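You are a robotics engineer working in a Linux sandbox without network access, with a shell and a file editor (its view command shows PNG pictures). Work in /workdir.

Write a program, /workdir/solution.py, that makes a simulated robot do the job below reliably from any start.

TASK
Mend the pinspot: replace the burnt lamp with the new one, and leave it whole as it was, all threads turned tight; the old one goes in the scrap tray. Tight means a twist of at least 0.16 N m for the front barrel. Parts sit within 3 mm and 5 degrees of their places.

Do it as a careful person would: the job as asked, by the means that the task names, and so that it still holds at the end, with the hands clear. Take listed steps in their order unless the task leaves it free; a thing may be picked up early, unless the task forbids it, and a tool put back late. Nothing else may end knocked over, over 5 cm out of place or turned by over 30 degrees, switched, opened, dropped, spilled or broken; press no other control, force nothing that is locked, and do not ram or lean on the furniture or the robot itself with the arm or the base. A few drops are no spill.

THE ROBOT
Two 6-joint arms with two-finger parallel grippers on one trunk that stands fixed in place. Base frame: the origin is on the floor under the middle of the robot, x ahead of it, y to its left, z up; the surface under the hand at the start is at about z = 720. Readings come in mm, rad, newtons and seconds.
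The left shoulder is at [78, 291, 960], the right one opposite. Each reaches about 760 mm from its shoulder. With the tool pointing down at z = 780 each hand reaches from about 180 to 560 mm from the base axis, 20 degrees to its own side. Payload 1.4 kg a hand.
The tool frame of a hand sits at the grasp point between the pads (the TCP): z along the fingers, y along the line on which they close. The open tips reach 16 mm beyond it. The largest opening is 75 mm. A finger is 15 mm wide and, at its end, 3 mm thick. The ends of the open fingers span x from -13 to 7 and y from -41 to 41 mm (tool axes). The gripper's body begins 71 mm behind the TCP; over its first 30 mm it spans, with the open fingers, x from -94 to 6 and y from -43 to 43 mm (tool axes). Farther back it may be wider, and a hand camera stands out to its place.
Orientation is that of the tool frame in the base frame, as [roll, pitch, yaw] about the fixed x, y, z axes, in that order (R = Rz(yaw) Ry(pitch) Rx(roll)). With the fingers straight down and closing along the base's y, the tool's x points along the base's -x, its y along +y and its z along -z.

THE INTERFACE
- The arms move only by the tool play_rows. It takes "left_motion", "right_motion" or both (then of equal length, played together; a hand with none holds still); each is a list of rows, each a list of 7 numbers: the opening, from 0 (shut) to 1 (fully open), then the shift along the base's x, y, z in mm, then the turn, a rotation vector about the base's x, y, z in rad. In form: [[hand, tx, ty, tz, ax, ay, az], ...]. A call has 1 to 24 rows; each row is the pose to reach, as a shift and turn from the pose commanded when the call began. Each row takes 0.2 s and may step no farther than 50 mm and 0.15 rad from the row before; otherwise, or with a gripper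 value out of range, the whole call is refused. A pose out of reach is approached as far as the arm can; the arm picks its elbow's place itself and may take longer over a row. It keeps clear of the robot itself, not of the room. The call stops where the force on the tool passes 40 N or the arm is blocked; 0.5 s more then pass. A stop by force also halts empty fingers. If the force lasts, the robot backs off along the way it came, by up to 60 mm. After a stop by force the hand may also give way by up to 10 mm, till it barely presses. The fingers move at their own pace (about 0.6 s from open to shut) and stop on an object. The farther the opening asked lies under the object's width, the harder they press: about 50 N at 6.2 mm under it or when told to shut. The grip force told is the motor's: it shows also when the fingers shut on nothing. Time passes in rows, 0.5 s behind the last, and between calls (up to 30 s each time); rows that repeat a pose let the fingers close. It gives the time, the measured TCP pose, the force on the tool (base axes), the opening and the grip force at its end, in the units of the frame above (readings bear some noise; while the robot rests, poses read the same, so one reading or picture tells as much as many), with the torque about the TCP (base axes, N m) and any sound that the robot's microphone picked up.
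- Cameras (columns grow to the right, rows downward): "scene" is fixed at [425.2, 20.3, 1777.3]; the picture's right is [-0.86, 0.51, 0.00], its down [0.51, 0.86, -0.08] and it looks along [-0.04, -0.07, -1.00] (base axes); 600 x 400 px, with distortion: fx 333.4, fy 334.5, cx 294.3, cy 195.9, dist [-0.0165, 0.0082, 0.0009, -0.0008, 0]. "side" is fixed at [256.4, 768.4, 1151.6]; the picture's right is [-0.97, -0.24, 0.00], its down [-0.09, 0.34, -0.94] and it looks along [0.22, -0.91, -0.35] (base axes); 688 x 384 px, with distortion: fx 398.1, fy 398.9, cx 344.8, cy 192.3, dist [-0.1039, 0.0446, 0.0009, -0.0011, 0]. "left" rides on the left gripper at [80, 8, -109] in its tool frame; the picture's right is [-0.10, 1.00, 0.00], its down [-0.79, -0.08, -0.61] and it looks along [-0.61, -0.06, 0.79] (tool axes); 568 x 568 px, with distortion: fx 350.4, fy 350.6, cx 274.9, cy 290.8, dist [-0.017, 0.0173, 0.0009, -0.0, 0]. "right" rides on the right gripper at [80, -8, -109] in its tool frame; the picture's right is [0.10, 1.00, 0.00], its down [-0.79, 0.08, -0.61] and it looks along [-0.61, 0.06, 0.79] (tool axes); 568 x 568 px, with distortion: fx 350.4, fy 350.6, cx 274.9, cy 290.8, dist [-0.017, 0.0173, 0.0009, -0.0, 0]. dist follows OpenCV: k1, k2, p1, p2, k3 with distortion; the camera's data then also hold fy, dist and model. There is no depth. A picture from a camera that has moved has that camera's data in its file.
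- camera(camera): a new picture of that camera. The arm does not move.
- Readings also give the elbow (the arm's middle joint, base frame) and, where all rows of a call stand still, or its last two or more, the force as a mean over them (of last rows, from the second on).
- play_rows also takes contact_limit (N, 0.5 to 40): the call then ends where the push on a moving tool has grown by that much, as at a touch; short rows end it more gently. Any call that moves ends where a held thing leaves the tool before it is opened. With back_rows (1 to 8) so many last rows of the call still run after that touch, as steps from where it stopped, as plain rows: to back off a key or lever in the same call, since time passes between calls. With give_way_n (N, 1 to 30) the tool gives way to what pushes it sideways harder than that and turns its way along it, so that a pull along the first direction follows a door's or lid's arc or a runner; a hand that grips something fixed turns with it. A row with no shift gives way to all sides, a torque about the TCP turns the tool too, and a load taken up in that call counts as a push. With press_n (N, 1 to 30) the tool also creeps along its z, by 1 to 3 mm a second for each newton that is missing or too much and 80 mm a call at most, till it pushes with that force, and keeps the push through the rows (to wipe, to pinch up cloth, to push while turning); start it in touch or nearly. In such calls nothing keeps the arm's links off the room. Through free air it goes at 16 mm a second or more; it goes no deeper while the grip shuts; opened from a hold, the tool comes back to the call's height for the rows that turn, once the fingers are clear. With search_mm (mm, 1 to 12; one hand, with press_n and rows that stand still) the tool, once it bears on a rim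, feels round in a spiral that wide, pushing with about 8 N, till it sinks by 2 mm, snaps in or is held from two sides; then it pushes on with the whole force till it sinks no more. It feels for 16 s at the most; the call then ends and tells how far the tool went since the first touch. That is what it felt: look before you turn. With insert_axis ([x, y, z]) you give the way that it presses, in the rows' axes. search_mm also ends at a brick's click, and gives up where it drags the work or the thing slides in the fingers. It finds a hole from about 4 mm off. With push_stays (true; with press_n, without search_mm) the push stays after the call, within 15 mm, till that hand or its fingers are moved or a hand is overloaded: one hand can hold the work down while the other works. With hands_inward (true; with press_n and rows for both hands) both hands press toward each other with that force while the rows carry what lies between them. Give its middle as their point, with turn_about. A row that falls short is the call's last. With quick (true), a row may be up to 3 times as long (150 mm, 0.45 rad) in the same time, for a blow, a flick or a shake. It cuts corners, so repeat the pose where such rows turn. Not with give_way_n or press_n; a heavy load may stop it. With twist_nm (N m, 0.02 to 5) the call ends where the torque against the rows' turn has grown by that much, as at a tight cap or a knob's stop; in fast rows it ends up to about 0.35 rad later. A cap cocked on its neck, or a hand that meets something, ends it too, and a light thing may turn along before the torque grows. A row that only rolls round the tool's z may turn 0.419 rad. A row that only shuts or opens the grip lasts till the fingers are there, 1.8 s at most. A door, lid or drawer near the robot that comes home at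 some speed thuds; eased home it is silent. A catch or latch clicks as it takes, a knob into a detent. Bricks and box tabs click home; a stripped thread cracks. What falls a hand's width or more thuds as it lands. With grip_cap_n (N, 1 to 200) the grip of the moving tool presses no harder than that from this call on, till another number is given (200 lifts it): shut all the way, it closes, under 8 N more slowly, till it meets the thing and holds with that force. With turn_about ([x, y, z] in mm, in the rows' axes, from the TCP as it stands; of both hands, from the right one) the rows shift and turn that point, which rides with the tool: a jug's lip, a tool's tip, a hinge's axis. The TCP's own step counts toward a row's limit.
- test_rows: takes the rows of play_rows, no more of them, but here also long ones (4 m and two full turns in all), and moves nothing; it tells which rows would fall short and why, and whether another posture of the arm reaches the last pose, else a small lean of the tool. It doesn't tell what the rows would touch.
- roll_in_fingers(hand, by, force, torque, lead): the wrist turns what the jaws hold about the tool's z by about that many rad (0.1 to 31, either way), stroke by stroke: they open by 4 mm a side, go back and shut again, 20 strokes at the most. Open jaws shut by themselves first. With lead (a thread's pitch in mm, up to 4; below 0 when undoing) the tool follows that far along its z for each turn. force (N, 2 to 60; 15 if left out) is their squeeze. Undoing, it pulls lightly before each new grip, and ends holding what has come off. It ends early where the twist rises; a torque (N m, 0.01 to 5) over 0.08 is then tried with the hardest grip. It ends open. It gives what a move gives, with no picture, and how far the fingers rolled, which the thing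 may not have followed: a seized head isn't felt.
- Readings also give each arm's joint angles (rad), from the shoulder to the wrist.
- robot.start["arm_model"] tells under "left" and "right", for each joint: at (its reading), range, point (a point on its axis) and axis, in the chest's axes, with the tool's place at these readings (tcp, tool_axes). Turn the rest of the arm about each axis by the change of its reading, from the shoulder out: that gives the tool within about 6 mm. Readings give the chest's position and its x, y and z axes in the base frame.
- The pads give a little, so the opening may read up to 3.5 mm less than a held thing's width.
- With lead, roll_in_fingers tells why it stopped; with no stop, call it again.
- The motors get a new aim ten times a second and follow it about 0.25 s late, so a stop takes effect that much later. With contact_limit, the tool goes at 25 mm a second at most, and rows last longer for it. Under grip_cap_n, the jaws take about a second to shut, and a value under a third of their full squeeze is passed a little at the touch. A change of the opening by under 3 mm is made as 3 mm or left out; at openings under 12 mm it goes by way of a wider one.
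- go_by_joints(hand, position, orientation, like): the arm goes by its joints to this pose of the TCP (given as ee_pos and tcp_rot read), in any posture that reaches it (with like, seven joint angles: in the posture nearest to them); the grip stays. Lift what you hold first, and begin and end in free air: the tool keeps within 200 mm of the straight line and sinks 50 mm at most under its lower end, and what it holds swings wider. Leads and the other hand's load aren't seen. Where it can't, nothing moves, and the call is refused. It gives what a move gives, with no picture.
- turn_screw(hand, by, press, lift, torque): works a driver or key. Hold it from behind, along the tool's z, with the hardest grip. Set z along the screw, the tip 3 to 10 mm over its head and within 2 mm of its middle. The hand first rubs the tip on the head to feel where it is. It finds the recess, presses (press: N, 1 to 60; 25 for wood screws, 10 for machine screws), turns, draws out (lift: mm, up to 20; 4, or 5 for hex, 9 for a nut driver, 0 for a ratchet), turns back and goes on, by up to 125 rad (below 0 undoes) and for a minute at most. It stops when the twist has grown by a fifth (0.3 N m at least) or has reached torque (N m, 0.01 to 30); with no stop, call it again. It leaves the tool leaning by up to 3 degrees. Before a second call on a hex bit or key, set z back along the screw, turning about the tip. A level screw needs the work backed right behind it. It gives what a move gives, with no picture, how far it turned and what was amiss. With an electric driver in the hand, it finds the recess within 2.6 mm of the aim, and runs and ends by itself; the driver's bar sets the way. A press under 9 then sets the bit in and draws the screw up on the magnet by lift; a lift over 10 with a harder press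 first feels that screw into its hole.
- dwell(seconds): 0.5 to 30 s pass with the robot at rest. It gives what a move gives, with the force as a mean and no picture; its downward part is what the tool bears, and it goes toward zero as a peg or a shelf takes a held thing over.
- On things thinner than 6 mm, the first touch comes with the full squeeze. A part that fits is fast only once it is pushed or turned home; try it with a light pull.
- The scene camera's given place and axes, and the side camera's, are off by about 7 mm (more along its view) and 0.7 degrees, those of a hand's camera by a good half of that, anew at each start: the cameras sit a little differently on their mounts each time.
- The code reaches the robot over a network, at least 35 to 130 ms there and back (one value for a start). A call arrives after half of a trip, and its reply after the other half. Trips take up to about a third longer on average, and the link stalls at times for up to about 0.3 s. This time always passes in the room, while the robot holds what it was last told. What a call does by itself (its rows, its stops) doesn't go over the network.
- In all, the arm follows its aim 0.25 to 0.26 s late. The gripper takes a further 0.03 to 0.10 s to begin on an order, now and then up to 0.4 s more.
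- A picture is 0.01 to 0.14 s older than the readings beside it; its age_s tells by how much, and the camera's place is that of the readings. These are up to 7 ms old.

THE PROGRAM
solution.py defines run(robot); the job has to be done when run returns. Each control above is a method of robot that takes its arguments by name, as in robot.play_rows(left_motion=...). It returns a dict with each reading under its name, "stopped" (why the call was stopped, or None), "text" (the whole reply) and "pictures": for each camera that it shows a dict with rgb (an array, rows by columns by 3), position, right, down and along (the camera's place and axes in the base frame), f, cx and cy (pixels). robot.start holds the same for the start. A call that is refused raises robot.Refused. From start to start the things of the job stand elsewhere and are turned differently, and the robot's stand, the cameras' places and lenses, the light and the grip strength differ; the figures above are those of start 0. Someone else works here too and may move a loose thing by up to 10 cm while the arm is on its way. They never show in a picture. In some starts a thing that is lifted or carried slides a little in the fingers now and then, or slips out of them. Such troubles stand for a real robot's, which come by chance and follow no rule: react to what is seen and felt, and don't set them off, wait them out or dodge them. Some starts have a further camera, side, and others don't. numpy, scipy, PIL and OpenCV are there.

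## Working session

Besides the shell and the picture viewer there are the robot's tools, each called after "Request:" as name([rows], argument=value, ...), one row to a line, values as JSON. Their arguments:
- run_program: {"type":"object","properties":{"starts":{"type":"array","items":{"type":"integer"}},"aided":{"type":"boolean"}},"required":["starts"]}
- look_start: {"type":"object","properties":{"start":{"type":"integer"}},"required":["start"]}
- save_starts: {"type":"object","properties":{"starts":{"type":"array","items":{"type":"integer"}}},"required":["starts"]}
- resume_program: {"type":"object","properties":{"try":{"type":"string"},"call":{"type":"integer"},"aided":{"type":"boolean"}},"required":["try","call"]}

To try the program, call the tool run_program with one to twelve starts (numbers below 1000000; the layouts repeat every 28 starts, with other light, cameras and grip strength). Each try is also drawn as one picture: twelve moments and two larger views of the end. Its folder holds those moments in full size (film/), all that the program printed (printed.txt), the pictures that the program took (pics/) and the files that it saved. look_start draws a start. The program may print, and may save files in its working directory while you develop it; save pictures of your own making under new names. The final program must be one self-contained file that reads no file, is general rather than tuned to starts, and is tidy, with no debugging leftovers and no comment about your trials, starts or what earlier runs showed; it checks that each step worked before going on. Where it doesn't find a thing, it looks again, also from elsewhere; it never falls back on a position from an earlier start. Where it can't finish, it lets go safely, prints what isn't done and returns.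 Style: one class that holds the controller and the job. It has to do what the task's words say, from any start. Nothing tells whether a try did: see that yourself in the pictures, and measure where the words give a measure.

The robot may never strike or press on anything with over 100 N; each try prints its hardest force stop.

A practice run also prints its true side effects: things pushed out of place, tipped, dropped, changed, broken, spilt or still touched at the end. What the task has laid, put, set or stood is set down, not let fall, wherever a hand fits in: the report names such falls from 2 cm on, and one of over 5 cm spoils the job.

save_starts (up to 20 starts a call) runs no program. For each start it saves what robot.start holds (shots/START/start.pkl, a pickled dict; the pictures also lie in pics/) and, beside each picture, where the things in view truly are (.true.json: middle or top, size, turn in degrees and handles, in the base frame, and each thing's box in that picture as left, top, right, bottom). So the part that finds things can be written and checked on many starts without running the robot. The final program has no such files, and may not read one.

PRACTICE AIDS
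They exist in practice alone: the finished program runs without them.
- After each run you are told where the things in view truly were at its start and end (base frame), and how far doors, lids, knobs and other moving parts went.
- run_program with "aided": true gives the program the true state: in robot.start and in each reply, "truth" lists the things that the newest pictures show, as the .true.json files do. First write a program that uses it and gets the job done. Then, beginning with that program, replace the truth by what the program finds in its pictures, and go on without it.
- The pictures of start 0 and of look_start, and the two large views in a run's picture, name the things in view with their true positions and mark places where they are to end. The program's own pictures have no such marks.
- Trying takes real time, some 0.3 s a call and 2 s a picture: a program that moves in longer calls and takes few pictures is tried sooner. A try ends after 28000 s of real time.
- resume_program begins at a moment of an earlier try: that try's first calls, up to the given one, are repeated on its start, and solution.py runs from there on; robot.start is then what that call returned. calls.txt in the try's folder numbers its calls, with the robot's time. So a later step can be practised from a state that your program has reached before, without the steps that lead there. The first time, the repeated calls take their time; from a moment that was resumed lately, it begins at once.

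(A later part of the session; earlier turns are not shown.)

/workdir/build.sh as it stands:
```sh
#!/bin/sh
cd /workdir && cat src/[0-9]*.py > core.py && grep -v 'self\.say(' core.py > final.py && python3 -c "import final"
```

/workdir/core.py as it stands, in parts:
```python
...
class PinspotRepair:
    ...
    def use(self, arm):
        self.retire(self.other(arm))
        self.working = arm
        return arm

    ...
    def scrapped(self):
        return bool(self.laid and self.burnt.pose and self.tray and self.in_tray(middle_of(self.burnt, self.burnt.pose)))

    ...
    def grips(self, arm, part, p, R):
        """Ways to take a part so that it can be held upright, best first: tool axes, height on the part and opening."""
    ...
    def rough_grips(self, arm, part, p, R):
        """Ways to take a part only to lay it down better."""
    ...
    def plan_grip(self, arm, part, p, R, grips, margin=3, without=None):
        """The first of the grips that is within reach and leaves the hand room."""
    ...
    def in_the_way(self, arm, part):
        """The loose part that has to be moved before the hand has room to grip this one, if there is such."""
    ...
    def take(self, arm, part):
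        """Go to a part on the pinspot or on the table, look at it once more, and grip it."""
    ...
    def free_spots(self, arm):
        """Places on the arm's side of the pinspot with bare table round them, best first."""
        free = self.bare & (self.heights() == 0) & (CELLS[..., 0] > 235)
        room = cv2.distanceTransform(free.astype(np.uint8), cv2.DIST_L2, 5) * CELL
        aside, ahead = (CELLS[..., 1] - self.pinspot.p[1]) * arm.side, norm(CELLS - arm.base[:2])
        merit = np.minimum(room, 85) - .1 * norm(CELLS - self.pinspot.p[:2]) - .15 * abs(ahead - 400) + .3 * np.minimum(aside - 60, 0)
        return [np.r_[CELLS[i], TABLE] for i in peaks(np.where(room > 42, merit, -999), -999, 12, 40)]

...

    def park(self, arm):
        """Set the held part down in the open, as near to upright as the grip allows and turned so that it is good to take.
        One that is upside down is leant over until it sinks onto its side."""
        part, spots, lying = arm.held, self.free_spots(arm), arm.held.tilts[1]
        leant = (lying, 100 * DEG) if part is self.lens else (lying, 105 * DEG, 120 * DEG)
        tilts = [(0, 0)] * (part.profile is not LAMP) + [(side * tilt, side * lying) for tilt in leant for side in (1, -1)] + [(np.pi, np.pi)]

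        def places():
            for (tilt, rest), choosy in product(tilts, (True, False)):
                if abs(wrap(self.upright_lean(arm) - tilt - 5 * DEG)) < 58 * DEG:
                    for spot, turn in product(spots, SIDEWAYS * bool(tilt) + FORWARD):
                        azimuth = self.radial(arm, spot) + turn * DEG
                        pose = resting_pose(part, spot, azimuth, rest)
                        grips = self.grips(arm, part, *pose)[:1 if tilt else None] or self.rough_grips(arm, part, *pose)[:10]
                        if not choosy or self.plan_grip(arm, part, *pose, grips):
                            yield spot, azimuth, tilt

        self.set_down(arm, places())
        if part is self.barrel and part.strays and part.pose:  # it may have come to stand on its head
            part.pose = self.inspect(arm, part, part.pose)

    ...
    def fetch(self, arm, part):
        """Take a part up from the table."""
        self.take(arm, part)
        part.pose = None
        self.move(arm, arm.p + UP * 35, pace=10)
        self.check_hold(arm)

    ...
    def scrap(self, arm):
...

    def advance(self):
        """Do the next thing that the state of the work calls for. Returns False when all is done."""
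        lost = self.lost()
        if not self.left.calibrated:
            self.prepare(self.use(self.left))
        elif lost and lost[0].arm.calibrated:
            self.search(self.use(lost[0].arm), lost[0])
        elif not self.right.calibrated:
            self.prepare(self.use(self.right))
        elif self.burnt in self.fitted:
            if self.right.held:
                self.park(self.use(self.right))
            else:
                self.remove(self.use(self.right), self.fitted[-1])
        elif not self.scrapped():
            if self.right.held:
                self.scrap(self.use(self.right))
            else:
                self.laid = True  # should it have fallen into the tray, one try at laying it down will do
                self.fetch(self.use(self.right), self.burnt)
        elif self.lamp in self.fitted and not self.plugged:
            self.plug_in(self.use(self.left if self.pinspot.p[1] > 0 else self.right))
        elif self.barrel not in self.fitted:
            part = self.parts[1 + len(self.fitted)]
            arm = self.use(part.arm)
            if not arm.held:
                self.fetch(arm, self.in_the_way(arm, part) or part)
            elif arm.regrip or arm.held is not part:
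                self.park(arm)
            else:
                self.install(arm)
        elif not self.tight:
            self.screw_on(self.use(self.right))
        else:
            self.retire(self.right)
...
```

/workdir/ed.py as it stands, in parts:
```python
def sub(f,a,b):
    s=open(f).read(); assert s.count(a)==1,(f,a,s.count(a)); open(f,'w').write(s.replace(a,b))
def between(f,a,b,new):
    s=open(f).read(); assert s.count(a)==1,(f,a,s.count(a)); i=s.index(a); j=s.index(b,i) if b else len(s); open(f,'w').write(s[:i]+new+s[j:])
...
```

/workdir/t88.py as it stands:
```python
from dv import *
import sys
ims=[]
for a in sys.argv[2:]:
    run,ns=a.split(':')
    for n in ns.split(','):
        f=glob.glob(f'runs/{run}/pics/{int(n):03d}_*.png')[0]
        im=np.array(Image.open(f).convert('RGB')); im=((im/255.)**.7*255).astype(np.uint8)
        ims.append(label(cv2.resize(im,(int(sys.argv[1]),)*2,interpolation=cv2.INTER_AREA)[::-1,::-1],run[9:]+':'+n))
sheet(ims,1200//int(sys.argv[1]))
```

```bash
cd /workdir; cat src/5_robot.py
```

```text
class PinspotRepair:
    """The controller for both arms, and the job."""

    def __init__(self, robot):
        self.robot = robot
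        self.left, self.right = (self.make_arm(name, side) for name, side in (("left", 1), ("right", -1)))
        # tilts: the ways it may rest on the table; seat: the height of its foot on the pinspot
        # proud: how far above that it may stop when lowered; lift: how high its foot has to be held
        # waist: where it is gripped; bite: how far toward the fingertips; squeeze: with how many newtons
        # cant, short, dip: its tilt in degrees, its offset toward the arm and its depth as it enters
        self.barrel = Record(name="front barrel", profile=BARREL, colours=(DARK,), tilts=(0, np.pi / 2), seat=60.0, proud=13,
                             lift=170, leans=(25, 32, 39, 46), waist=60, bite=0, squeeze=28, cant=-8, short=3, dip=13)
        self.lens = Record(name="filter lens", profile=LENS, colours=(AMBER, RED), tilts=(0, np.pi / 2, np.pi), seat=118.0, proud=3.5,
                           lift=160, leans=(25, 32, 39, 46), waist=16, bite=10, squeeze=26, cant=6, short=1.5, dip=2)
        self.stack, self.tube = (Record(name=name, profile=profile, colours=colours, tilts=(0, np.pi / 2), seat=69.4, proud=3.5,
                                        lift=140, leans=(25, 32, 39, 46), waist=29, bite=0, squeeze=26, cant=-6, short=2, dip=6)
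                                 for name, profile, colours in (("tube with the lens", STACK, (AMBER, RED)), ("lens tube", TUBE, (PALE,))))
        self.burnt, self.lamp = (Record(name=name, profile=LAMP, colours=(PALE, DARK), tilts=(0, LAMP_LIES, np.pi), seat=60.4, proud=7,
                                        lift=105, leans=(33, 40, 48), waist=41, bite=5, squeeze=35, cant=14, short=1.8, dip=3)
                                 for name in ("burnt lamp", "new lamp"))
        for part in (self.burnt, self.lamp, self.stack, self.tube, self.lens, self.barrel):
            part.arm = self.left if part is self.lamp else self.right
            part.pose = None  # where it was last seen on the table
            part.strays = 0  # how often it has been searched for
        self.parts = [self.burnt, self.lamp, self.stack, self.barrel]  # the lens rides on its tube as long as it will
        self.fitted = [self.burnt, self.stack, self.barrel]
        self.pinspot = self.tray = self.block = None
        self.working = self.left
        self.bare = np.zeros(CELLS.shape[:2], bool)  # where the table's top has been seen
        self.laid = self.plugged = self.tight = self.snapped = False
        self.wound = THREAD  # how far the barrel is turned onto its thread, by the count of the strokes
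        self.read(robot.start)
        for arm in (self.left, self.right):
            arm.goal = arm.q

    def make_arm(self, name, side):
        start = self.robot.start
        model, chest = start["arm_model"][name], np.array(start["chest position"])
        points = np.array(model["point"])[JOINTS] + chest
        camera, p = make_view(start["pictures"][name]), np.array(start[name + "_ee_pos"])
        R = Rotation.from_euler("xyz", start[name + "_tcp_rot"]).as_matrix()
        mount = (camera.place - p) @ R, R.T @ camera.axes
        return Record(name=name, side=side, base=points[0], points=points, axes=unit(np.array(model["axis"])[JOINTS]),
                      rest=np.array(model["at"])[JOINTS], limits=np.array(model["range"])[JOINTS],
                      tcp=np.array(model["tcp"]) + chest, frame=Rotation.from_matrix(np.array(model["tool_axes"]).T).as_matrix(),
                      offsets=np.zeros(6), shift=np.zeros(3), drawn=mount, mount=mount, wood=camera.wood,
                      jaws=1.0, held=None, grasp=None, lead=np.zeros(3), shunned=[], calibrated=False, retired=False, regrip=False)

    # ------------------------------------------------------------ moving
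    # arm.goal is the posture in which the arm would rest, in free air, under its present command.

    def read(self, reply):
        self.reply = reply
        self.snapped |= "snap" in reply["text"].partition("heard:")[2]
        for arm in (self.left, self.right):
            R = Rotation.from_euler("xyz", reply[arm.name + "_tcp_rot"]).as_matrix()
            rough = np.array(reply[arm.name + "_joint angles"])[JOINTS]
            fine = inverse(arm, np.array(reply[arm.name + "_ee_pos"]), R, rough)
            arm.q = rough if fine is None else fine
            arm.p, arm.R = true_pose(arm, arm.q)
            arm.opening, arm.force, arm.torque = (np.array(reply[f"{arm.name}_{key}"]) for key in ("opening", "force", "ft_torque"))

    def play(self, arm, postures, hold=2, **options):
        p0, R0, _ = forward(arm, arm.goal)
        poses = [forward(arm, q) for q in postures]
        rows = [[arm.jaws, *(p - p0), *turn_of(R @ R0.T)] for p, R, _ in poses + poses[-1:] * hold]
        self.read(self.robot.play_rows(**{arm.name + "_motion": np.array(rows).tolist()}, **options))
        arm.goal, arm.retired = postures[-1], False
        if self.reply["stopped"]:
            self.left.goal, self.right.goal = self.left.q, self.right.q
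            if "twist_nm" not in options:
                raise RuntimeError(f"the {arm.name} arm was {self.reply['stopped']}")

    def line(self, arm, p, R, q):
        """Postures along the straight way from posture q to this pose, or None."""
        p0, R0 = true_pose(arm, q)
        turn, way = turn_of(R @ R0.T), [q]
        for share in np.linspace(0, 1, 2 + int(max(norm(p - p0) / 15, norm(turn) / .08)))[1:]:
            way.append(nearest(arm, p0 + share * (p - p0), rotation(share * turn) @ R0, way[-1]))
            if abs(way[-1] - way[-2]).max() > .5 or norm(turn_of(true_pose(arm, way[-1])[1] @ R0.T @ rotation(-share * turn))) > .45:
                return None
        return way

    def follow(self, arm, way, pace=30, hold=2, **options):
        """Go along these postures at up to so many mm a row, gently at both ends of each call."""
        way, poses = np.array(way), [forward(arm, q) for q in way]
        rows = [max(norm(b[0] - a[0]) / pace, norm(turn_of(b[1] @ a[1].T)) / min(.13, pace / 100), abs(dq).max() / .14)
                for a, b, dq in zip(poses, poses[1:], np.diff(way, axis=0))]
        marks = np.r_[0, np.cumsum(rows)] + 1e-9 * np.arange(len(way))
        calls = int(marks[-1] / 17) + 1
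        share = marks[-1] / calls
        for call in range(calls):
            at = (call + eased(int(np.ceil(share + min(4, 1.5 * share))))) * share
            self.play(arm, list(np.array([np.interp(at, marks, angles) for angles in way.T]).T), hold * (call == calls - 1), **options)
            if self.reply["stopped"]:
                return

    def move(self, arm, p, R=None, pace=30, hold=2):
        way = self.line(arm, p, true_pose(arm, arm.goal)[1] if R is None else R, arm.goal)
        if way is None:
            raise RuntimeError(f"the {arm.name} arm does not reach {np.round(p)}")
        self.follow(arm, way, pace, hold)

    def settle(self, arm, p, R, within=.7, tries=5):
        """In free air, take out what friction and sag leave of a move."""
        for _ in range(tries):
            miss, tilt = p - arm.p, norm(turn_of(R @ arm.R.T))
            if norm(miss[:2]) < within and abs(miss[2]) < 1 + 1.5 * within and tilt < (.4 + within) * DEG:
                break
            arm.goal = arm.q
            self.move(arm, p, R, 8)

    def push(self, arm, force):
        """Lead the command so that the soft joints push upward with this force. A push partly to the side
        needs a shorter lead. Returns False if the lead would still be too long."""
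        J = forward(arm, arm.q)[2][:3]
        give = J.T / STIFFNESS[:, None]
        straight = np.linalg.solve(J @ give, UP)
        for lead, share in product((80, 90), np.linspace(0, 1, 21)):
            wanted = force * (UP + share * (straight / straight[2] - UP))
            if norm(true_pose(arm, arm.q + give @ wanted)[0] - arm.p) < lead and norm(wanted) < 33:
                self.follow(arm, [arm.goal, arm.q + give @ wanted], 8, 3)
                return True
        return False

    def rock(self, arm):
        """Rock the hand round by a few degrees about its grasp point, so that a part that has caught on an edge comes free."""
        p, R = true_pose(arm, arm.goal)
        cone = [nearest(arm, p, rotation(level(angle) * (2 + angle / 6) * DEG) @ R, arm.goal) for angle in np.arange(17) * np.pi / 4]
        self.follow(arm, [arm.goal, *cone, arm.goal], 5)

    def zigzag(self, arm, way):
        """Slide the hand along a level way, swaying from side to side, so that a part that rests on a rim finds the opening."""
        (p, R), across = true_pose(arm, arm.goal), cross(UP, unit(way))
        corners = [p + way * step / 6 + across * 2.5 * (-1) ** step * (step < 6) for step in range(1, 7)]
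        self.follow(arm, [arm.goal] + [nearest(arm, corner, R, arm.goal) for corner in corners], 3)

    def relax(self, arm):
        """In touch with something, take the command back to where the hand is."""
        self.follow(arm, [arm.goal, arm.q], 10, 1)

    def set_jaws(self, arm, opening, squeeze=200):
        arm.jaws = opening / 75
        self.play(arm, [arm.goal], 0, grip_cap_n=squeeze)

    def things(self, *but):
        """Convex hulls of the things whose places are known, lowest first. A lost part may be back on its seat."""
        hulls = [round_hull(part.profile, part.pose.p, part.pose.R) for part in self.parts if part.pose and part not in but]
        for thing, size in ((self.pinspot, (60, 75, 13)), (self.block, (30, 30, 18))):
            if thing:
                hulls.append(thing.p + lattice(thing.R, size, size))
        if self.pinspot:
            hulls.append(self.pinspot.p + KNOBS @ self.pinspot.R.T)
            hulls += [round_hull(profile, self.pinspot.p, self.pinspot.R) for profile in (HOUSING, SOCKET)]
            hulls += [round_hull(part.profile, *self.seat_of(part)) for part in self.fitted + self.lost() if part not in but]
        return sorted(hulls, key=lambda hull: hull[:, 2].max())

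    def heights(self, *but):
        """How high the things on each cell of the table reach."""
        unknown = ~self.bare & (CELLS[..., 0] > (self.pinspot.p[0] + 90 if self.pinspot else 700))
        unknown = cv2.dilate(cv2.erode(np.uint8(unknown), disc(33)), disc(45))
        # What hides the far side of the table is taken to rise like a board that leans back.
        high = np.float32(np.minimum(np.cumsum(np.maximum.accumulate(unknown), 0) * 2 * CELL, 275))
        high[CELLS[..., 0] < 152] = 115  # the robot's own stand
        tray = [self.tray.p + lattice(self.tray.R, size, size) for size in ((78, 58, 32), (68, 48, 4))] if self.tray else []
        for hull in tray + self.things(*but):  # the tray's walls, then the floor between them
            corners = cv2.convexHull(np.round(cell_of(hull)).astype(np.int32))
            cv2.fillConvexPoly(high, corners, hull[:, 2].max() - TABLE)
        return high

    def room(self, arm, poses, high, opening=None, margin=15, loaded=True):
        """The least height of the hand, and of what it holds, over whatever lies within the margin."""
        points = hand_points(arm.opening if opening is None else opening)
        if arm.held and loaded:
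            points = np.vstack([points, round_hull(arm.held.profile, arm.grasp.p, arm.grasp.R)])
        points = np.vstack([p + points @ R.T for p, R in poses])
        below = 0 if high is None else pick(cv2.dilate(high, disc(margin)), cell_of(points))
        return (points[:, 2] - TABLE - below).min()

    def route(self, arm, p, R, high):
        """A clear way to the pose: straight, or else up, across and down. Where it can, it keeps so high that it
        clears a part that has been moved, even if the load slides down in the fingers."""
        here, turned = true_pose(arm, arm.goal)
        end, lower = posture(arm, p, R), None
        if end is None:
            return None
        for height in (0, 830, 880, 920, 950, 975, 1000):
            if 0 < height < min(here[2], p[2]):
                continue
            over = [np.r_[place[:2], max(place[2], height)] for place in (here, p)]
            up, down = self.line(arm, over[0], turned, arm.goal), self.line(arm, over[1], R, end)
            if up is None or down is None:
                continue
            for across in (self.line(arm, over[1], R, up[-1]), list(np.linspace(up[-1], down[-1], 30))):
                if across and abs(across[-1] - down[-1]).max() < .05:
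                    poses = [true_pose(arm, q) for q in across]
                    ends = [true_pose(arm, q) for q in down]
                    if self.room(arm, poses, high) > 15 and self.room(arm, ends, high, margin=3) > 0:
                        if norm(p - here) < 60 or self.room(arm, poses, np.maximum(high, 85)) > (35 if arm.held else 15):
                            return up + across + down[::-1]
                        lower = lower or up + across + down[::-1]
        return lower

    def check_arrival(self, arm, p, R, within):
        """A pose that the hand does not get to is shunned for a while."""
        if norm(arm.p - p) > within:
            arm.shunned.append((p, R))
            raise RuntimeError(f"the {arm.name} hand does not get to {np.round(p)}")

    def travel(self, arm, p, R, hold=3):
        arm.goal, high = arm.q, self.heights()
        way = self.route(arm, p, R, high) or self.route(arm, p + UP * 12, R, high)
        if way is None:
            arm.shunned += [(p, R)] * bool(hold)
            raise RuntimeError(f"the {arm.name} arm has no clear way to {np.round(p)}")
        self.follow(arm, way, 24 if arm.held else 34, hold)
        if hold:
            self.say('  missed by', round(norm(arm.p - p))) if norm(arm.p - p) > 15 else 0
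            self.check_arrival(arm, p, R, 35)

    def retire(self, arm):
        if not arm.retired:
            self.travel(arm, np.array([235, 400 * arm.side, 950]), leaning(.4 * arm.side, 10 * DEG), 0)
            arm.retired = True

    def other(self, arm):
        return self.left if arm is self.right else self.right

    def use(self, arm):
        self.retire(self.other(arm))
        self.working = arm
        return arm

    def radial(self, arm, place):
        return heading(place - arm.base)

    def seat_of(self, part):
        return self.pinspot.p + self.pinspot.R[:, 2] * part.seat, self.pinspot.R

    # ------------------------------------------------------------ looking

    def aim_view(self, arm, view):
        """Give the view the camera's true place, as far as it is known, and mask the hand in it."""
        view.tool = p, R = true_pose(arm, view.q)
        view.place, view.axes = p + R @ arm.mount[0], R @ arm.mount[1]
        view.blind = shadow(view, [p + hull @ R.T for hull in fingers(view.opening) + [PALM]], 4)
        return view

    def look(self, arm):
        view = make_view(self.robot.camera(camera=arm.name)["pictures"][arm.name], arm.wood)
        arm.wood += (view.wood - arm.wood) / 4
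        R = view.axes @ arm.drawn[1].T
        q = inverse(arm, view.place - R @ arm.drawn[0], R, arm.q)
        view.q, view.opening = arm.q if q is None else q, arm.opening
        return self.aim_view(arm, view)

    def look_at(self, arm, place, distance, azimuth, slopes=(20, 35, 5, 50)):
        """Look at a place from about this far, with the first lean of the tool that can get there."""
        high = self.heights()
        arm.goal, arm.jaws = arm.q, arm.jaws if arm.held else 1.0
        for slope in slopes:
            for turn in (0, .4, -.4):
                R = leaning(azimuth + turn, slope * DEG)
                p = place - R @ (arm.mount[0] + unit(np.array([-.2 if arm.held else -.42, 0, .91])) * distance)
                if p[0] > 175 and self.route(arm, p, R, high):
                    self.travel(arm, p, R)
                    return self.past_load(arm, self.look(arm))
        return None

    def survey(self, arm, turn=0):
        """Views of the arm's half of the table, one after the other."""
        for x, y in ((430, 130), (380, 330), (560, 300), (580, 80), (420, -60), (400, 500), (260, 200)):
            place = np.array([x, y * arm.side, TABLE])
            view = self.look_at(arm, place, 390, self.radial(arm, place) / 2 + turn, (10, 25, 40, -10))
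            if view:
                yield view

    def chart(self, view):
        self.bare |= cv2.morphologyEx(np.uint8(from_above(view) == WOOD), cv2.MORPH_OPEN, np.ones((6, 6))) > 0

    # ------------------------------------------------------------ calibrating

    def calibrate_camera(self, arm):
        """Find where the camera truly sits, from the fingers' edges at three openings."""
        place, axes = arm.drawn
        sightings = []
        for opening, turn in ((75, 0), (0, .2), (38, -.2), (75, .4)):
            arm.jaws = opening / 75
            self.travel(arm, np.array([300, 300 * arm.side, 930]), leaning(turn, 5 * DEG))
            view = self.look(arm)
            view.place, view.axes, view.blind = place, axes, np.zeros_like(view.blind)
            sightings.append((view, finger_edges(arm.opening, place)))
        starts = [best_shift(view, model, place, np.eye(3), lattice(axes, (9, 9, 9), (1.5, 1.5, 3)))[0] for view, model in sightings]
        fit = max((fit_pose(sightings, place + shift, np.eye(3), trust(3, .25), (6, 4, 3, 2, 2), (place, np.eye(3)))
                   for shift in starts), key=lambda fit: fit.score)
        if fit.score < .5:
            raise RuntimeError(f"the {arm.name} camera does not show its fingers")
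        arm.mount = (place + (place - fit.p) @ fit.R, fit.R.T @ axes)

    def fit_pinspot(self, view, guess, doubt, calibrated=True, least=.55):
        """The pinspot's pose in this view, within some mm of the guess, or None."""
        model = pinspot_edges(self.fitted)
        p, R = np.r_[guess.p[:2], TABLE], rotation(UP * heading(guess.R[:, 0]))
        frame = np.eye(3) if calibrated else view.axes
        p = p + best_shift(view, model, p, R, lattice(frame, (doubt, doubt, 0), (1.5, 1.5, 1)))[0]
        if calibrated:
            fit = fit_pose([(view, model)], p, R, trust([doubt, doubt, 1.5], [.5, .5, 4]), (8, 5, 3, 2, 2))
        else:
            fit = fit_pose([(view, model)], p, R, trust(doubt, 4), (10, 10, 7, 7, 5, 3, 2, 2))
        return fit if fit.score > least and fit.count > 35 else None

    def search_pinspot(self, view):
        fits = [self.fit_pinspot(view, Record(p=guess.p, R=guess.R @ rotation(UP * turn)), 15, False)
                for guess in find_rectangles(from_above(view, TABLE + 12), DARK, (60, 75), 2) for turn in (0, np.pi)]
        return max((fit for fit in fits if fit and fit.count > 80), key=lambda fit: fit.count, default=None)

    def solve_joints(self, arm, sightings, anchor=None):
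        """The joints' offsets and the base's shift that make all the sightings of the pinspot agree."""
        spread = np.r_[np.array([2, .5, .5, 2.5, 2.5, 3]) * DEG, 40, 40, 15]
        start = anchor or sightings[-1][1]

        def misfit(x):
            arm.offsets, arm.shift = np.split(x[:9] * spread, [6])
            self.pinspot = Record(p=np.r_[start.p[:2] + x[9:11], TABLE], R=rotation(UP * (heading(start.R[:, 0]) + x[11] * DEG)))
            gaps = [x[:9], x[9:] * (10 if anchor else 0.003)]
            for view, fit in sightings:
                p, R = true_pose(arm, view.q)
                turn = R @ arm.mount[1] @ view.axes.T
                seen = p + R @ arm.mount[0] + turn @ (fit.p - view.place)
                gaps.append(fit.weights @ np.r_[seen - self.pinspot.p, turn_of(turn @ fit.R @ self.pinspot.R.T)])
            return np.concatenate(gaps)

        for view, fit in sightings:
            lever = np.block([[np.eye(3), cross(np.eye(3), fit.p - view.place).T], [np.zeros((3, 3)), np.eye(3)]])
            noise = np.linalg.inv(fit.information + trust(50, 20)) + lever @ np.linalg.inv(trust(.5, .12)) @ lever.T
            fit.weights = np.linalg.cholesky(np.linalg.inv(noise)).T
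        best = least_squares(misfit, np.r_[np.r_[arm.offsets, arm.shift] / spread, 0, 0, 0], loss="soft_l1", max_nfev=15)
        gaps = misfit(best.x)[12:].reshape(-1, 6)
        self.read(self.reply)
        return np.sqrt(np.mean(gaps ** 2, 1))

    def find_pinspot(self, arm):
        for view in self.survey(arm):
            fit = self.search_pinspot(view)
            if fit:
                return Record(p=sight(view, project(view, fit.p), TABLE), R=rotation(UP * heading(fit.R[:, 0])))
        raise RuntimeError("the pinspot is nowhere in sight")

    def calibrate_joints(self, arm):
        """Look at the pinspot from all round, and fit the arm's errors to what is seen."""
        anchor, sightings = self.pinspot, []
        self.pinspot = anchor or self.find_pinspot(arm)
        stations = ((0, 20, 110, 190), (45, 12, 100, 180), (50, 32, 85, 135), (0, 48, 90, 125), (-50, 32, 85, 135),
                    (-45, 12, 100, 180), (0, 28, 15, 200), (25, 35, 110, 160), (-25, 35, 110, 160))
        for turn, lean, back, height in stations * 2:
            azimuth = self.radial(arm, self.pinspot.p) + turn * DEG
            p, R = self.pinspot.p - level(azimuth) * back + UP * height, leaning(azimuth, lean * DEG)
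            if not self.route(arm, p, R, self.heights()):
                continue
            self.travel(arm, p, R)
            view = self.look(arm)
            fit = self.fit_pinspot(view, self.pinspot, 24, False) or self.search_pinspot(view)
            if fit:
                sightings.append((view, fit))
                while self.solve_joints(arm, sightings).max() > 5 and len(sightings) > 1:
                    sightings.pop(0)  # the pinspot was moved, or mistaken
            if len(sightings) == 7:
                break
        if len(sightings) < 5:
            self.pinspot = None
            raise RuntimeError(f"the {arm.name} arm's sightings of the pinspot do not agree")
        if anchor and norm(anchor.p - self.pinspot.p) < 40:
            self.solve_joints(arm, sightings, anchor)
        for view, _ in sightings:
            self.chart(self.aim_view(arm, view))
```

```bash
cd /workdir; python3 t88.py 400 086_start180:218,221,250,252,278,282,284,286,290
```

```text
(no output)
```

View /workdir/v/a.png

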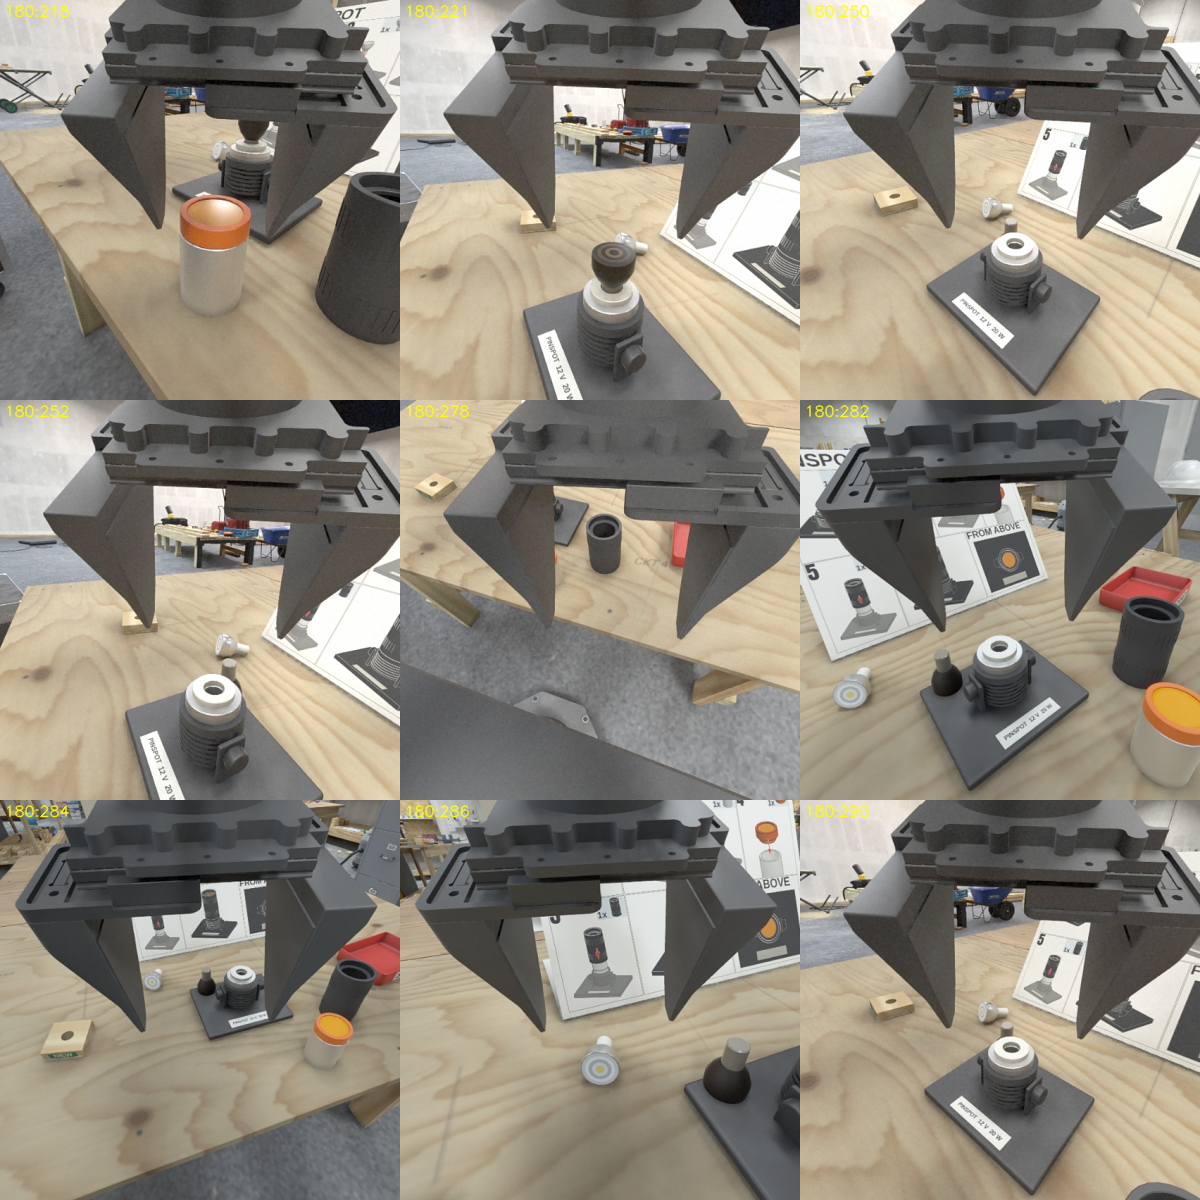

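```bash
cd /workdir; cat drv.py; echo ------; cat drv2.py; echo -----; cat chk.sh; cat ed.py
```

```text
import sys; sys.path.insert(0,'/workdir')
from wrap import *
def run(robot):
    out=sys.stdout; sys.stdout=open('log.txt','w',buffering=1)
    try: Job(Spy(robot)).run()
    except Exception as e: traceback.print_exc(file=sys.stdout); print('FAILED',repr(e),file=out)
    for l in open('log.txt'):
        if l.startswith(('The pin','Not done')): print(l.strip(),file=out)
------
import sys; sys.path.insert(0,'/workdir')
from wrap import *
def run(robot):
    out=sys.stdout; sys.stdout=open('log.txt','w',buffering=1)
    k=int(os.getcwd().split('start')[-1]); j=Job(Spy(robot)); j.drop=eval(open('/workdir/drops.txt').read()).get(k)
    try: j.run()
    except Exception as e: traceback.print_exc(file=sys.stdout); print('FAILED',repr(e),file=out)
    for l in open('log.txt'):
        if l.startswith(('The pin','Not done')): print(l.strip(),file=out)
-----
#!/bin/sh
# chk.sh RUNNO
for r in /workdir/runs/$1_start*; do echo "== ${r##*_start}: line-ups $(grep -E 'line up|state' $r/log.txt | awk '/line up/{n++} /state/{if(n)printf "%d ",n; n=0}')"; grep -E "Setback|TRUTH|Traceback|Error|thud|crack" $r/log.txt | uniq -c | head -${2:-6} | cut -c1-200; done
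def sub(f,a,b):
    s=open(f).read(); assert s.count(a)==1,(f,a,s.count(a)); open(f,'w').write(s.replace(a,b))
def between(f,a,b,new):
    s=open(f).read(); assert s.count(a)==1,(f,a,s.count(a)); i=s.index(a); j=s.index(b,i) if b else len(s); open(f,'w').write(s[:i]+new+s[j:])
G,V,M,Rb,J='src/1_geometry.py','src/2_vision.py','src/3_models.py','src/5_robot.py','src/6_job.py'
```

```bash
cd /workdir; cat wrap.py; cat drops.txt; sed -n 175,222p runs/086_start180/calls.txt | tr '\n' ';'; cat t83.py | head -40
```

```text
"""dev wrapper: logs truth, keeps checkpoints"""
import sys,time,pickle,os,traceback
sys.path.insert(0,'/workdir')
from core import *
import core
np.set_printoptions(precision=1,suppress=True,linewidth=200)
NAMES={'tube with the lens':['lens tube','amber filter lens'],'filter lens':['amber filter lens']}
class Spy:
    def __init__(s,robot,n=0): s.r=robot; s.start=robot.start; s.Refused=robot.Refused; s.n=n; s.truth={}; s.held=lambda:[]; s.note(robot.start)
    def note(s,o):
        s.last=o
        if 'heard' in o['text']: print('    ',s.n,'heard',o.get('heard'))
        for t in o.get('truth') or []:
            if 'centre' in t:
                old=s.truth.get(t['name'])
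                if old and t['name'] not in s.held() and (norm(np.array(t['centre'])-old['centre'])>9 or abs(t['tilt']-old['tilt'])>9): print('     ',s.n,'TRUTH',t['name'],old['centre'],'->',t['centre'],'tilt',t['tilt'])
                s.truth[t['name']]=t
        return o
    def __getattr__(s,name):
        def call(**k):
            o=getattr(s.r,name)(**k); s.n+=1; return s.note(o)
        return call
def upgrade(s,F):
    for k in('barrel','stack','lamp','burnt','tube','lens'):
        p=s.__dict__.setdefault(k,Record(pose=None,arm=s.right)); keep=dict(pose=p.pose,arm=p.arm,strays=vars(p).get('strays',int(vars(p).get('strayed',0)))); vars(p).update(vars(getattr(F,k))); vars(p).update(keep)
    s.__dict__.setdefault('laid',bool(s.burnt.pose))
    for a in (s.left,s.right): vars(a).setdefault('shunned',[])
    s.bare=np.pad(s.bare,((len(CELLS)-len(s.bare),0),(0,0)))
class Job(PinspotRepair):
    drop=None   # (part attribute, travels to skip, share of the way): practice only, opens the fingers in mid air
    def travel(s,arm,p,R,hold=3):
        if s.drop and arm.held is getattr(s,s.drop[0]):
            if s.drop[1]: s.drop=(s.drop[0],s.drop[1]-1,s.drop[2])
            else:
                arm.goal=arm.q; way=s.route(arm,p,R,s.heights()); P=np.array([true_pose(arm,q)[0] for q in way]); L=np.r_[0,np.cumsum(norm(np.diff(P[:,:2],axis=0)))]
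                k=max(2,int(np.searchsorted(L,L[-1]*s.drop[2]))); s.drop=None
                s.follow(arm,way[:k],24); s.say('PRACTICE DROP at',arm.p); s.set_jaws(arm,min(75,arm.opening+14)); s.set_jaws(arm,0,26); s.follow(arm,way[k-1:],24,hold); return
        super().travel(arm,p,R,hold)
    def say(s,*a): print(f"[{s.robot.n} t{s.reply['clock']:.0f} c{time.process_time():.0f}]",*a,flush=True)
    def tr(s,*names):
        for n in names:
            t=s.robot.truth.get(n)
            if t: s.say('   truth',n,t['centre'],'yaw',t['yaw'],'tilt',t['tilt'])
    def advance(s):
        more=super().advance()
        s.say('state',[p.name for p in s.fitted],'held',[a.held and a.held.name for a in(s.left,s.right)],'scrapped',s.scrapped(),'tight',s.tight)
        s.mark(f'{s.robot.n}'); return more
    def screw_on(s,arm):
        s.look(arm); b=s.robot.truth['front barrel']; s.say('BEFORE',b['centre'],b['yaw'],s.robot.truth['pinspot body']['yaw'])
        super().screw_on(arm)
        s.look(arm); b=s.robot.truth['front barrel']; s.say('AFTER',b['centre'],b['yaw'],s.robot.truth['pinspot body']['yaw'])
    def run(s):
        s.robot.held=lambda:[n for a in(s.left,s.right) if a.held for n in NAMES.get(a.held.name,[a.held.name])]
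        super().run()
    def mark(s,name):
        d={k:v for k,v in s.__dict__.items() if k not in('robot','reply')}
        pickle.dump((s.robot.n,d),open(f'state_{name}.pkl','wb'))
    def look(s,arm):
        v=super().look(arm); v.n=s.robot.n
        pic=s.robot.last['pictures'][arm.name]; os.makedirs('views',exist_ok=True)
        pickle.dump(dict(pic=pic,place=v.place,axes=v.axes,q=v.q,opening=v.opening,tool=true_pose(arm,v.q),truth=dict(s.robot.truth),arm=arm.name,pinspot=s.pinspot,held=arm.held and arm.held.name,grasp=arm.grasp),open(f'views/{v.n:03d}.pkl','wb'))
        return v
    @classmethod
    def resume(cls,robot,f):
        n,d=pickle.load(open('/workdir/runs/'+f,'rb')); s=cls.__new__(cls); s.__dict__.update(d); s.robot=Spy(robot,n)
        class R0: start=pickle.load(open('/workdir/shots/4/start.pkl','rb'))
        F=PinspotRepair(R0)
        upgrade(s,F)
        for k,v in vars(F).items(): s.__dict__.setdefault(k,v)
        for a in(s.left,s.right):
            for k,v in vars(F.left).items(): vars(a).setdefault(k,v)
        s.read(robot.start); return s
{146:('stack',0,.3),147:('barrel',0,.5),148:('barrel',1,.7),151:('lamp',0,.6),152:('burnt',1,.4),153:('barrel',0,.2),154:('barrel',1,.4),155:('barrel',0,.8),156:('lamp',0,.85),157:('barrel',1,.85)}
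175 380.1 s camera;176 386.3 s play_rows;177 386.4 s camera;178 389.4 s play_rows;179 392.2 s play_rows;180 393.5 s play_rows;181 394.5 s play_rows;182 397.4 s play_rows;183 397.5 s camera;184 401.4 s play_rows;185 401.6 s camera;186 404.1 s play_rows;187 405.4 s play_rows;188 406.6 s play_rows;189 409.5 s play_rows;190 410.9 s play_rows;191 412.2 s play_rows;192 413.8 s play_rows;193 418.1 s play_rows;194 422.6 s play_rows;195 426.0 s play_rows;196 427.3 s play_rows;197 429.5 s play_rows;198 432.1 s play_rows;199 435.0 s play_rows;200 437.8 s play_rows;201 439.4 s play_rows;202 442.2 s play_rows;203 444.9 s play_rows;204 447.4 s play_rows;205 448.4 s play_rows;206 449.5 s play_rows;207 452.5 s play_rows;208 453.6 s play_rows;209 457.9 s play_rows;210 461.9 s play_rows;211 464.9 s play_rows;212 465.0 s camera;213 467.9 s play_rows;214 468.0 s camera;215 470.6 s play_rows;216 471.8 s play_rows;217 474.6 s play_rows;218 477.1 s play_rows;219 478.1 s play_rows;220 479.1 s play_rows;221 482.2 s play_rows;222 484.9 s play_rows;import pickle,sys
from dv import *
from core import *
np.set_printoptions(precision=1,suppress=True,linewidth=200)
r,st,name,guess=sys.argv[1:5]
d=pickle.load(open(f'runs/{r}/state_{st}.pkl','rb'))[1]; s=PinspotRepair.__new__(PinspotRepair); s.__dict__.update(d); part=getattr(s,name)
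s.say=lambda *a: print(n,*a[2:])
if guess=='0': part.pose=None; part.strays=2
for n in sys.argv[5:]:
    v=loadview(f'runs/{r}/views/{n}.pkl'); s.chart(v); s.sight_loose(v,part,part.pose)
```

```bash
cd /workdir; python3 - <<'E'
from ed import *
sub(J,'''    def park(self, arm):
        """Set the held part down in the open, as near to upright as the grip allows and turned so that it is good to take.
        One that is upside down is leant over until it sinks onto its side."""
        part, spots, lying = arm.held, self.free_spots(arm), arm.held.tilts[1]
''','''    def park(self, arm):
        """Set the held part down in the open, as near to upright as the grip allows and turned so that it is good to take.
        One that is upside down is leant over until it sinks onto its side. The burnt lamp is put out for the right hand."""
        part, lying = arm.held, arm.held.tilts[1]
        taker = part.arm = self.right if part is self.burnt else arm
        spots = self.free_spots(taker)
''')
sub(J,'''                        grips = self.grips(arm, part, *pose)[:1 if tilt else None] or self.rough_grips(arm, part, *pose)[:10]
                        if not choosy or self.plan_grip(arm, part, *pose, grips):
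''','''                        grips = self.grips(taker, part, *pose)[:1 if tilt else None] or self.rough_grips(taker, part, *pose)[:10]
                        if not choosy or self.plan_grip(taker, part, *pose, grips):
''')
between(J,'''        elif not self.scrapped():
            if self.right.held:''','''        elif self.lamp in self.fitted and not self.plugged:''','''        elif not self.scrapped():
            arm = self.use(self.hand_for(self.burnt))
            if not arm.held:
                self.laid = True  # should it have fallen into the tray, one try at laying it down will do
                self.fetch(arm, self.in_the_way(arm, self.burnt) or self.burnt)
            elif self.right.held is self.burnt:
                self.scrap(arm)
            else:
                self.park(arm)
''')
sub(J,'''            arm = self.use(part.arm)
            if not arm.held:
                self.fetch(arm, self.in_the_way(arm, part) or part)''','''            arm = self.use(self.hand_for(part))
            if not arm.held:
                self.fetch(arm, self.in_the_way(arm, part) or part)''')
sub(J,'''    def advance(self):
''','''    def hand_for(self, part):
        """The arm that is to deal with the part; but one that holds something goes first."""
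        return next((arm for arm in (self.left, self.right) if arm.held), part.arm)

    def advance(self):
''')
E
./build.sh; grep -n "part.arm\|\.arm =" core.py
```

```text
631:            part.arm = self.left if part is self.lamp else self.right
1136:            part.arm = self.other(arm)
1214:                part.arm = self.other(arm)
1309:        taker = part.arm = self.right if part is self.burnt else arm
1498:            self.lamp.arm = arm
1671:        return next((arm for arm in (self.left, self.right) if arm.held), part.arm)
```

```bash
cd /workdir; echo "{200:('burnt',0,.03),201:('burnt',0,.06),202:('burnt',0,.1),203:('burnt',0,.0),204:('burnt',0,.14),205:('burnt',0,.08),206:('burnt',0,.04)}" > drops.txt; cp drv2.py solution.py
```

```text
(no output)
```

Request:
run_program(starts=[180,200,201,202,203,204,205,206], aided=true)

```text
start 180: the program ran to its end; ended at 469 s after 232 calls; force stops 0; side effects: ps tube is still touched; picture: runs/087_start180/film.png
truly, at the start (base frame, mm): amber filter lens middle [505.0, 30.0, 848.0], turned -90.0 degrees; new lamp middle [619.0, 159.0, 733.0], turned -23.0 degrees; front barrel middle [505.0, 30.0, 826.0], turned -90.0 degrees; scrap tray top [525.0, -307.0, 724.0], turned -82.0 degrees; pinspot body middle [505.0, 30.0, 758.0], turned -90.0 degrees; lamp block middle [513.0, 312.0, 729.0], turned -102.0 degrees; scrap tray middle [525.0, -307.0, 736.0], turned -82.0 degrees
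truly, at the end (base frame, mm): lens tube middle [254.0, -398.0, 962.0], turned -151.0 degrees; amber filter lens middle [261.0, -402.0, 991.0], turned -149.0 degrees; new lamp middle [619.0, 159.0, 733.0], turned -23.0 degrees; front barrel middle [435.0, -125.0, 766.0], turned -149.0 degrees; burnt lamp middle [505.0, 30.0, 804.0], turned -90.0 degrees; scrap tray top [525.0, -307.0, 724.0], turned -82.0 degrees; lamp block middle [513.0, 312.0, 729.0], turned -102.0 degrees; scrap tray middle [525.0, -307.0, 736.0], turned -82.0 degrees
Not done: taking the burnt lamp out, scrapping it, plugging the new lamp in, putting tube and lens back, screwing the front barrel on tight.

start 200: the program ran to its end; ended at 987 s after 492 calls; force stops 0; side effects: none; picture: runs/087_start200/film.png
truly, at the start (base frame, mm): amber filter lens middle [355.0, 30.0, 848.0], turned -90.0 degrees; new lamp middle [411.0, 350.0, 734.0], turned 86.0 degrees; front barrel middle [355.0, 30.0, 826.0], turned -90.0 degrees; scrap tray top [283.0, -200.0, 724.0], turned -95.0 degrees; lamp block middle [280.0, 180.0, 729.0], turned -79.0 degrees; pinspot body middle [355.0, 30.0, 758.0], turned -90.0 degrees; scrap tray middle [283.0, -200.0, 736.0], turned -95.0 degrees; pinspot leaflet middle [577.0, 121.0, 853.0], turned -90.0 degrees
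truly, at the end (base frame, mm): amber filter lens middle [354.0, 30.0, 848.0], turned -96.0 degrees; new lamp middle [355.0, 30.0, 804.0], turned 165.0 degrees; front barrel middle [355.0, 30.0, 826.0], turned -64.0 degrees; burnt lamp middle [282.0, -205.0, 737.0], turned -73.0 degrees; scrap tray top [283.0, -200.0, 724.0], turned -95.0 degrees; scrap tray middle [283.0, -200.0, 736.0], turned -95.0 degrees; lamp block middle [280.0, 180.0, 729.0], turned -79.0 degrees; pinspot body middle [355.0, 30.0, 758.0], turned -90.0 degrees
The pinspot is mended.

start 201: the program ran to its end; ended at 677 s after 302 calls; force stops 0; side effects: ps lamp is still touched; ps burnt was dropped, not set down; picture: runs/087_start201/film.png
truly, at the start (base frame, mm): amber filter lens middle [505.0, 30.0, 848.0], turned -90.0 degrees; new lamp middle [447.0, 225.0, 733.0], turned 120.0 degrees; front barrel middle [505.0, 30.0, 826.0], turned -90.0 degrees; scrap tray top [445.0, -190.0, 724.0], turned -113.0 degrees; scrap tray middle [445.0, -190.0, 736.0], turned -113.0 degrees; pinspot body middle [505.0, 30.0, 758.0], turned -90.0 degrees; lamp block middle [516.0, 350.0, 729.0], turned -121.0 degrees
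truly, at the end (base frame, mm): lens tube middle [456.0, -369.0, 747.0], turned -144.0 degrees; amber filter lens middle [456.0, -369.0, 778.0], turned -143.0 degrees; new lamp middle [227.0, 395.0, 933.0], turned -149.0 degrees; front barrel middle [380.0, -39.0, 766.0], turned -38.0 degrees; burnt lamp middle [581.0, 8.0, 734.0], turned -172.0 degrees; scrap tray top [445.0, -190.0, 724.0], turned -113.0 degrees; lamp block middle [516.0, 350.0, 729.0], turned -121.0 degrees; scrap tray middle [445.0, -190.0, 736.0], turned -113.0 degrees
Not done: scrapping it, plugging the new lamp in, putting tube and lens back, screwing the front barrel on tight.

start 202: the program ran to its end; ended at 979 s after 472 calls; force stops 0; side effects: none; picture: runs/087_start202/film.png
truly, at the start (base frame, mm): amber filter lens middle [505.0, -70.0, 848.0], turned -90.0 degrees; new lamp middle [396.0, 46.0, 734.0], turned -113.0 degrees; front barrel middle [505.0, -70.0, 826.0], turned -90.0 degrees; scrap tray top [452.0, -355.0, 724.0], turned -91.0 degrees; scrap tray middle [452.0, -355.0, 736.0], turned -91.0 degrees; pinspot body middle [505.0, -70.0, 758.0], turned -90.0 degrees; lamp block middle [477.0, 256.0, 729.0], turned -90.0 degrees
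truly, at the end (base frame, mm): 
The pinspot is mended.

start 203: the program ran to its end; ended at 746 s after 312 calls; force stops 0; side effects: ps lamp is still touched; ps burnt was dropped, not set down; picture: runs/087_start203/film.png
truly, at the start (base frame, mm): amber filter lens middle [505.0, 30.0, 848.0], turned -90.0 degrees; new lamp middle [495.0, 205.0, 734.0], turned -145.0 degrees; front barrel middle [505.0, 30.0, 826.0], turned -90.0 degrees; scrap tray top [400.0, -177.0, 724.0], turned -86.0 degrees; scrap tray middle [400.0, -177.0, 736.0], turned -86.0 degrees; pinspot body middle [505.0, 30.0, 758.0], turned -90.0 degrees; lamp block middle [517.0, 294.0, 729.0], turned -99.0 degrees
truly, at the end (base frame, mm): lens tube middle [540.0, -133.0, 747.0], turned -109.0 degrees; amber filter lens middle [541.0, -133.0, 778.0], turned -108.0 degrees; new lamp middle [206.0, 396.0, 941.0], turned 144.0 degrees; front barrel middle [375.0, -28.0, 766.0], turned -50.0 degrees; burnt lamp middle [547.0, -14.0, 756.0], turned -180.0 degrees; scrap tray top [400.0, -177.0, 724.0], turned -86.0 degrees; scrap tray middle [400.0, -177.0, 736.0], turned -86.0 degrees; lamp block middle [517.0, 294.0, 729.0], turned -99.0 degrees
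Not done: scrapping it, plugging the new lamp in, putting tube and lens back, screwing the front barrel on tight.

start 204: the program ran to its end; ended at 1007 s after 496 calls; force stops 0; side effects: none; picture: runs/087_start204/film.png
truly, at the start (base frame, mm): amber filter lens middle [455.0, 30.0, 848.0], turned -90.0 degrees; new lamp middle [618.0, 90.0, 734.0], turned -52.0 degrees; front barrel middle [455.0, 30.0, 826.0], turned -90.0 degrees; scrap tray top [460.0, -256.0, 724.0], turned -82.0 degrees; pinspot body middle [455.0, 30.0, 758.0], turned -90.0 degrees; scrap tray middle [460.0, -256.0, 736.0], turned -82.0 degrees
truly, at the end (base frame, mm): lens tube middle [455.0, 31.0, 817.0], turned -63.0 degrees; amber filter lens middle [455.0, 31.0, 848.0], turned -65.0 degrees; new lamp middle [455.0, 30.0, 804.0], turned 172.0 degrees; front barrel middle [455.0, 30.0, 826.0], turned -141.0 degrees; burnt lamp middle [459.0, -262.0, 738.0], turned 74.0 degrees; scrap tray top [460.0, -256.0, 724.0], turned -82.0 degrees; scrap tray middle [460.0, -256.0, 736.0], turned -82.0 degrees; lamp block middle [595.0, 304.0, 729.0], turned -106.0 degrees
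The pinspot is mended.

start 205: the program ran to its end; ended at 995 s after 483 calls; force stops 0; side effects: none; picture: runs/087_start205/film.png
truly, at the start (base frame, mm): amber filter lens middle [355.0, 30.0, 848.0], turned -90.0 degrees; new lamp middle [497.0, 179.0, 734.0], turned -151.0 degrees; front barrel middle [355.0, 30.0, 826.0], turned -90.0 degrees; scrap tray top [326.0, -274.0, 724.0], turned -113.0 degrees; scrap tray middle [326.0, -274.0, 736.0], turned -113.0 degrees; pinspot body middle [355.0, 30.0, 758.0], turned -90.0 degrees; pinspot leaflet middle [579.0, -105.0, 853.0], turned -82.0 degrees; lamp block middle [378.0, 349.0, 729.0], turned -110.0 degrees
truly, at the end (base frame, mm): amber filter lens middle [354.0, 30.0, 848.0], turned -85.0 degrees; new lamp middle [355.0, 30.0, 804.0], turned 124.0 degrees; front barrel middle [355.0, 30.0, 826.0], turned -73.0 degrees; burnt lamp middle [328.0, -278.0, 737.0], turned -112.0 degrees; scrap tray top [326.0, -274.0, 724.0], turned -113.0 degrees; scrap tray middle [326.0, -274.0, 736.0], turned -113.0 degrees; lamp block middle [378.0, 349.0, 729.0], turned -110.0 degrees; pinspot body middle [355.0, 30.0, 758.0], turned -90.0 degrees
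The pinspot is mended.

start 206: the program ran to its end; ended at 985 s after 484 calls; force stops 0; side effects: none; picture: runs/087_start206/film.png
truly, at the start (base frame, mm): amber filter lens middle [405.0, 30.0, 848.0], turned -90.0 degrees; new lamp middle [535.0, 275.0, 734.0], turned -20.0 degrees; front barrel middle [405.0, 30.0, 826.0], turned -90.0 degrees; scrap tray top [477.0, -284.0, 724.0], turned -80.0 degrees; pinspot body middle [405.0, 30.0, 758.0], turned -90.0 degrees; lamp block middle [436.0, 294.0, 729.0], turned -117.0 degrees; scrap tray middle [477.0, -284.0, 736.0], turned -80.0 degrees; pinspot leaflet middle [676.0, -25.0, 853.0], turned -86.0 degrees
truly, at the end (base frame, mm): lens tube middle [405.0, 30.0, 817.0], turned -88.0 degrees; amber filter lens middle [405.0, 29.0, 848.0], turned -88.0 degrees; new lamp middle [405.0, 30.0, 804.0], turned 149.0 degrees; front barrel middle [405.0, 30.0, 826.0], turned -89.0 degrees; burnt lamp middle [476.0, -286.0, 738.0], turned 34.0 degrees; scrap tray top [477.0, -284.0, 724.0], turned -80.0 degrees; lamp block middle [436.0, 294.0, 729.0], turned -117.0 degrees; scrap tray middle [477.0, -284.0, 736.0], turned -80.0 degrees
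The pinspot is mended.
```

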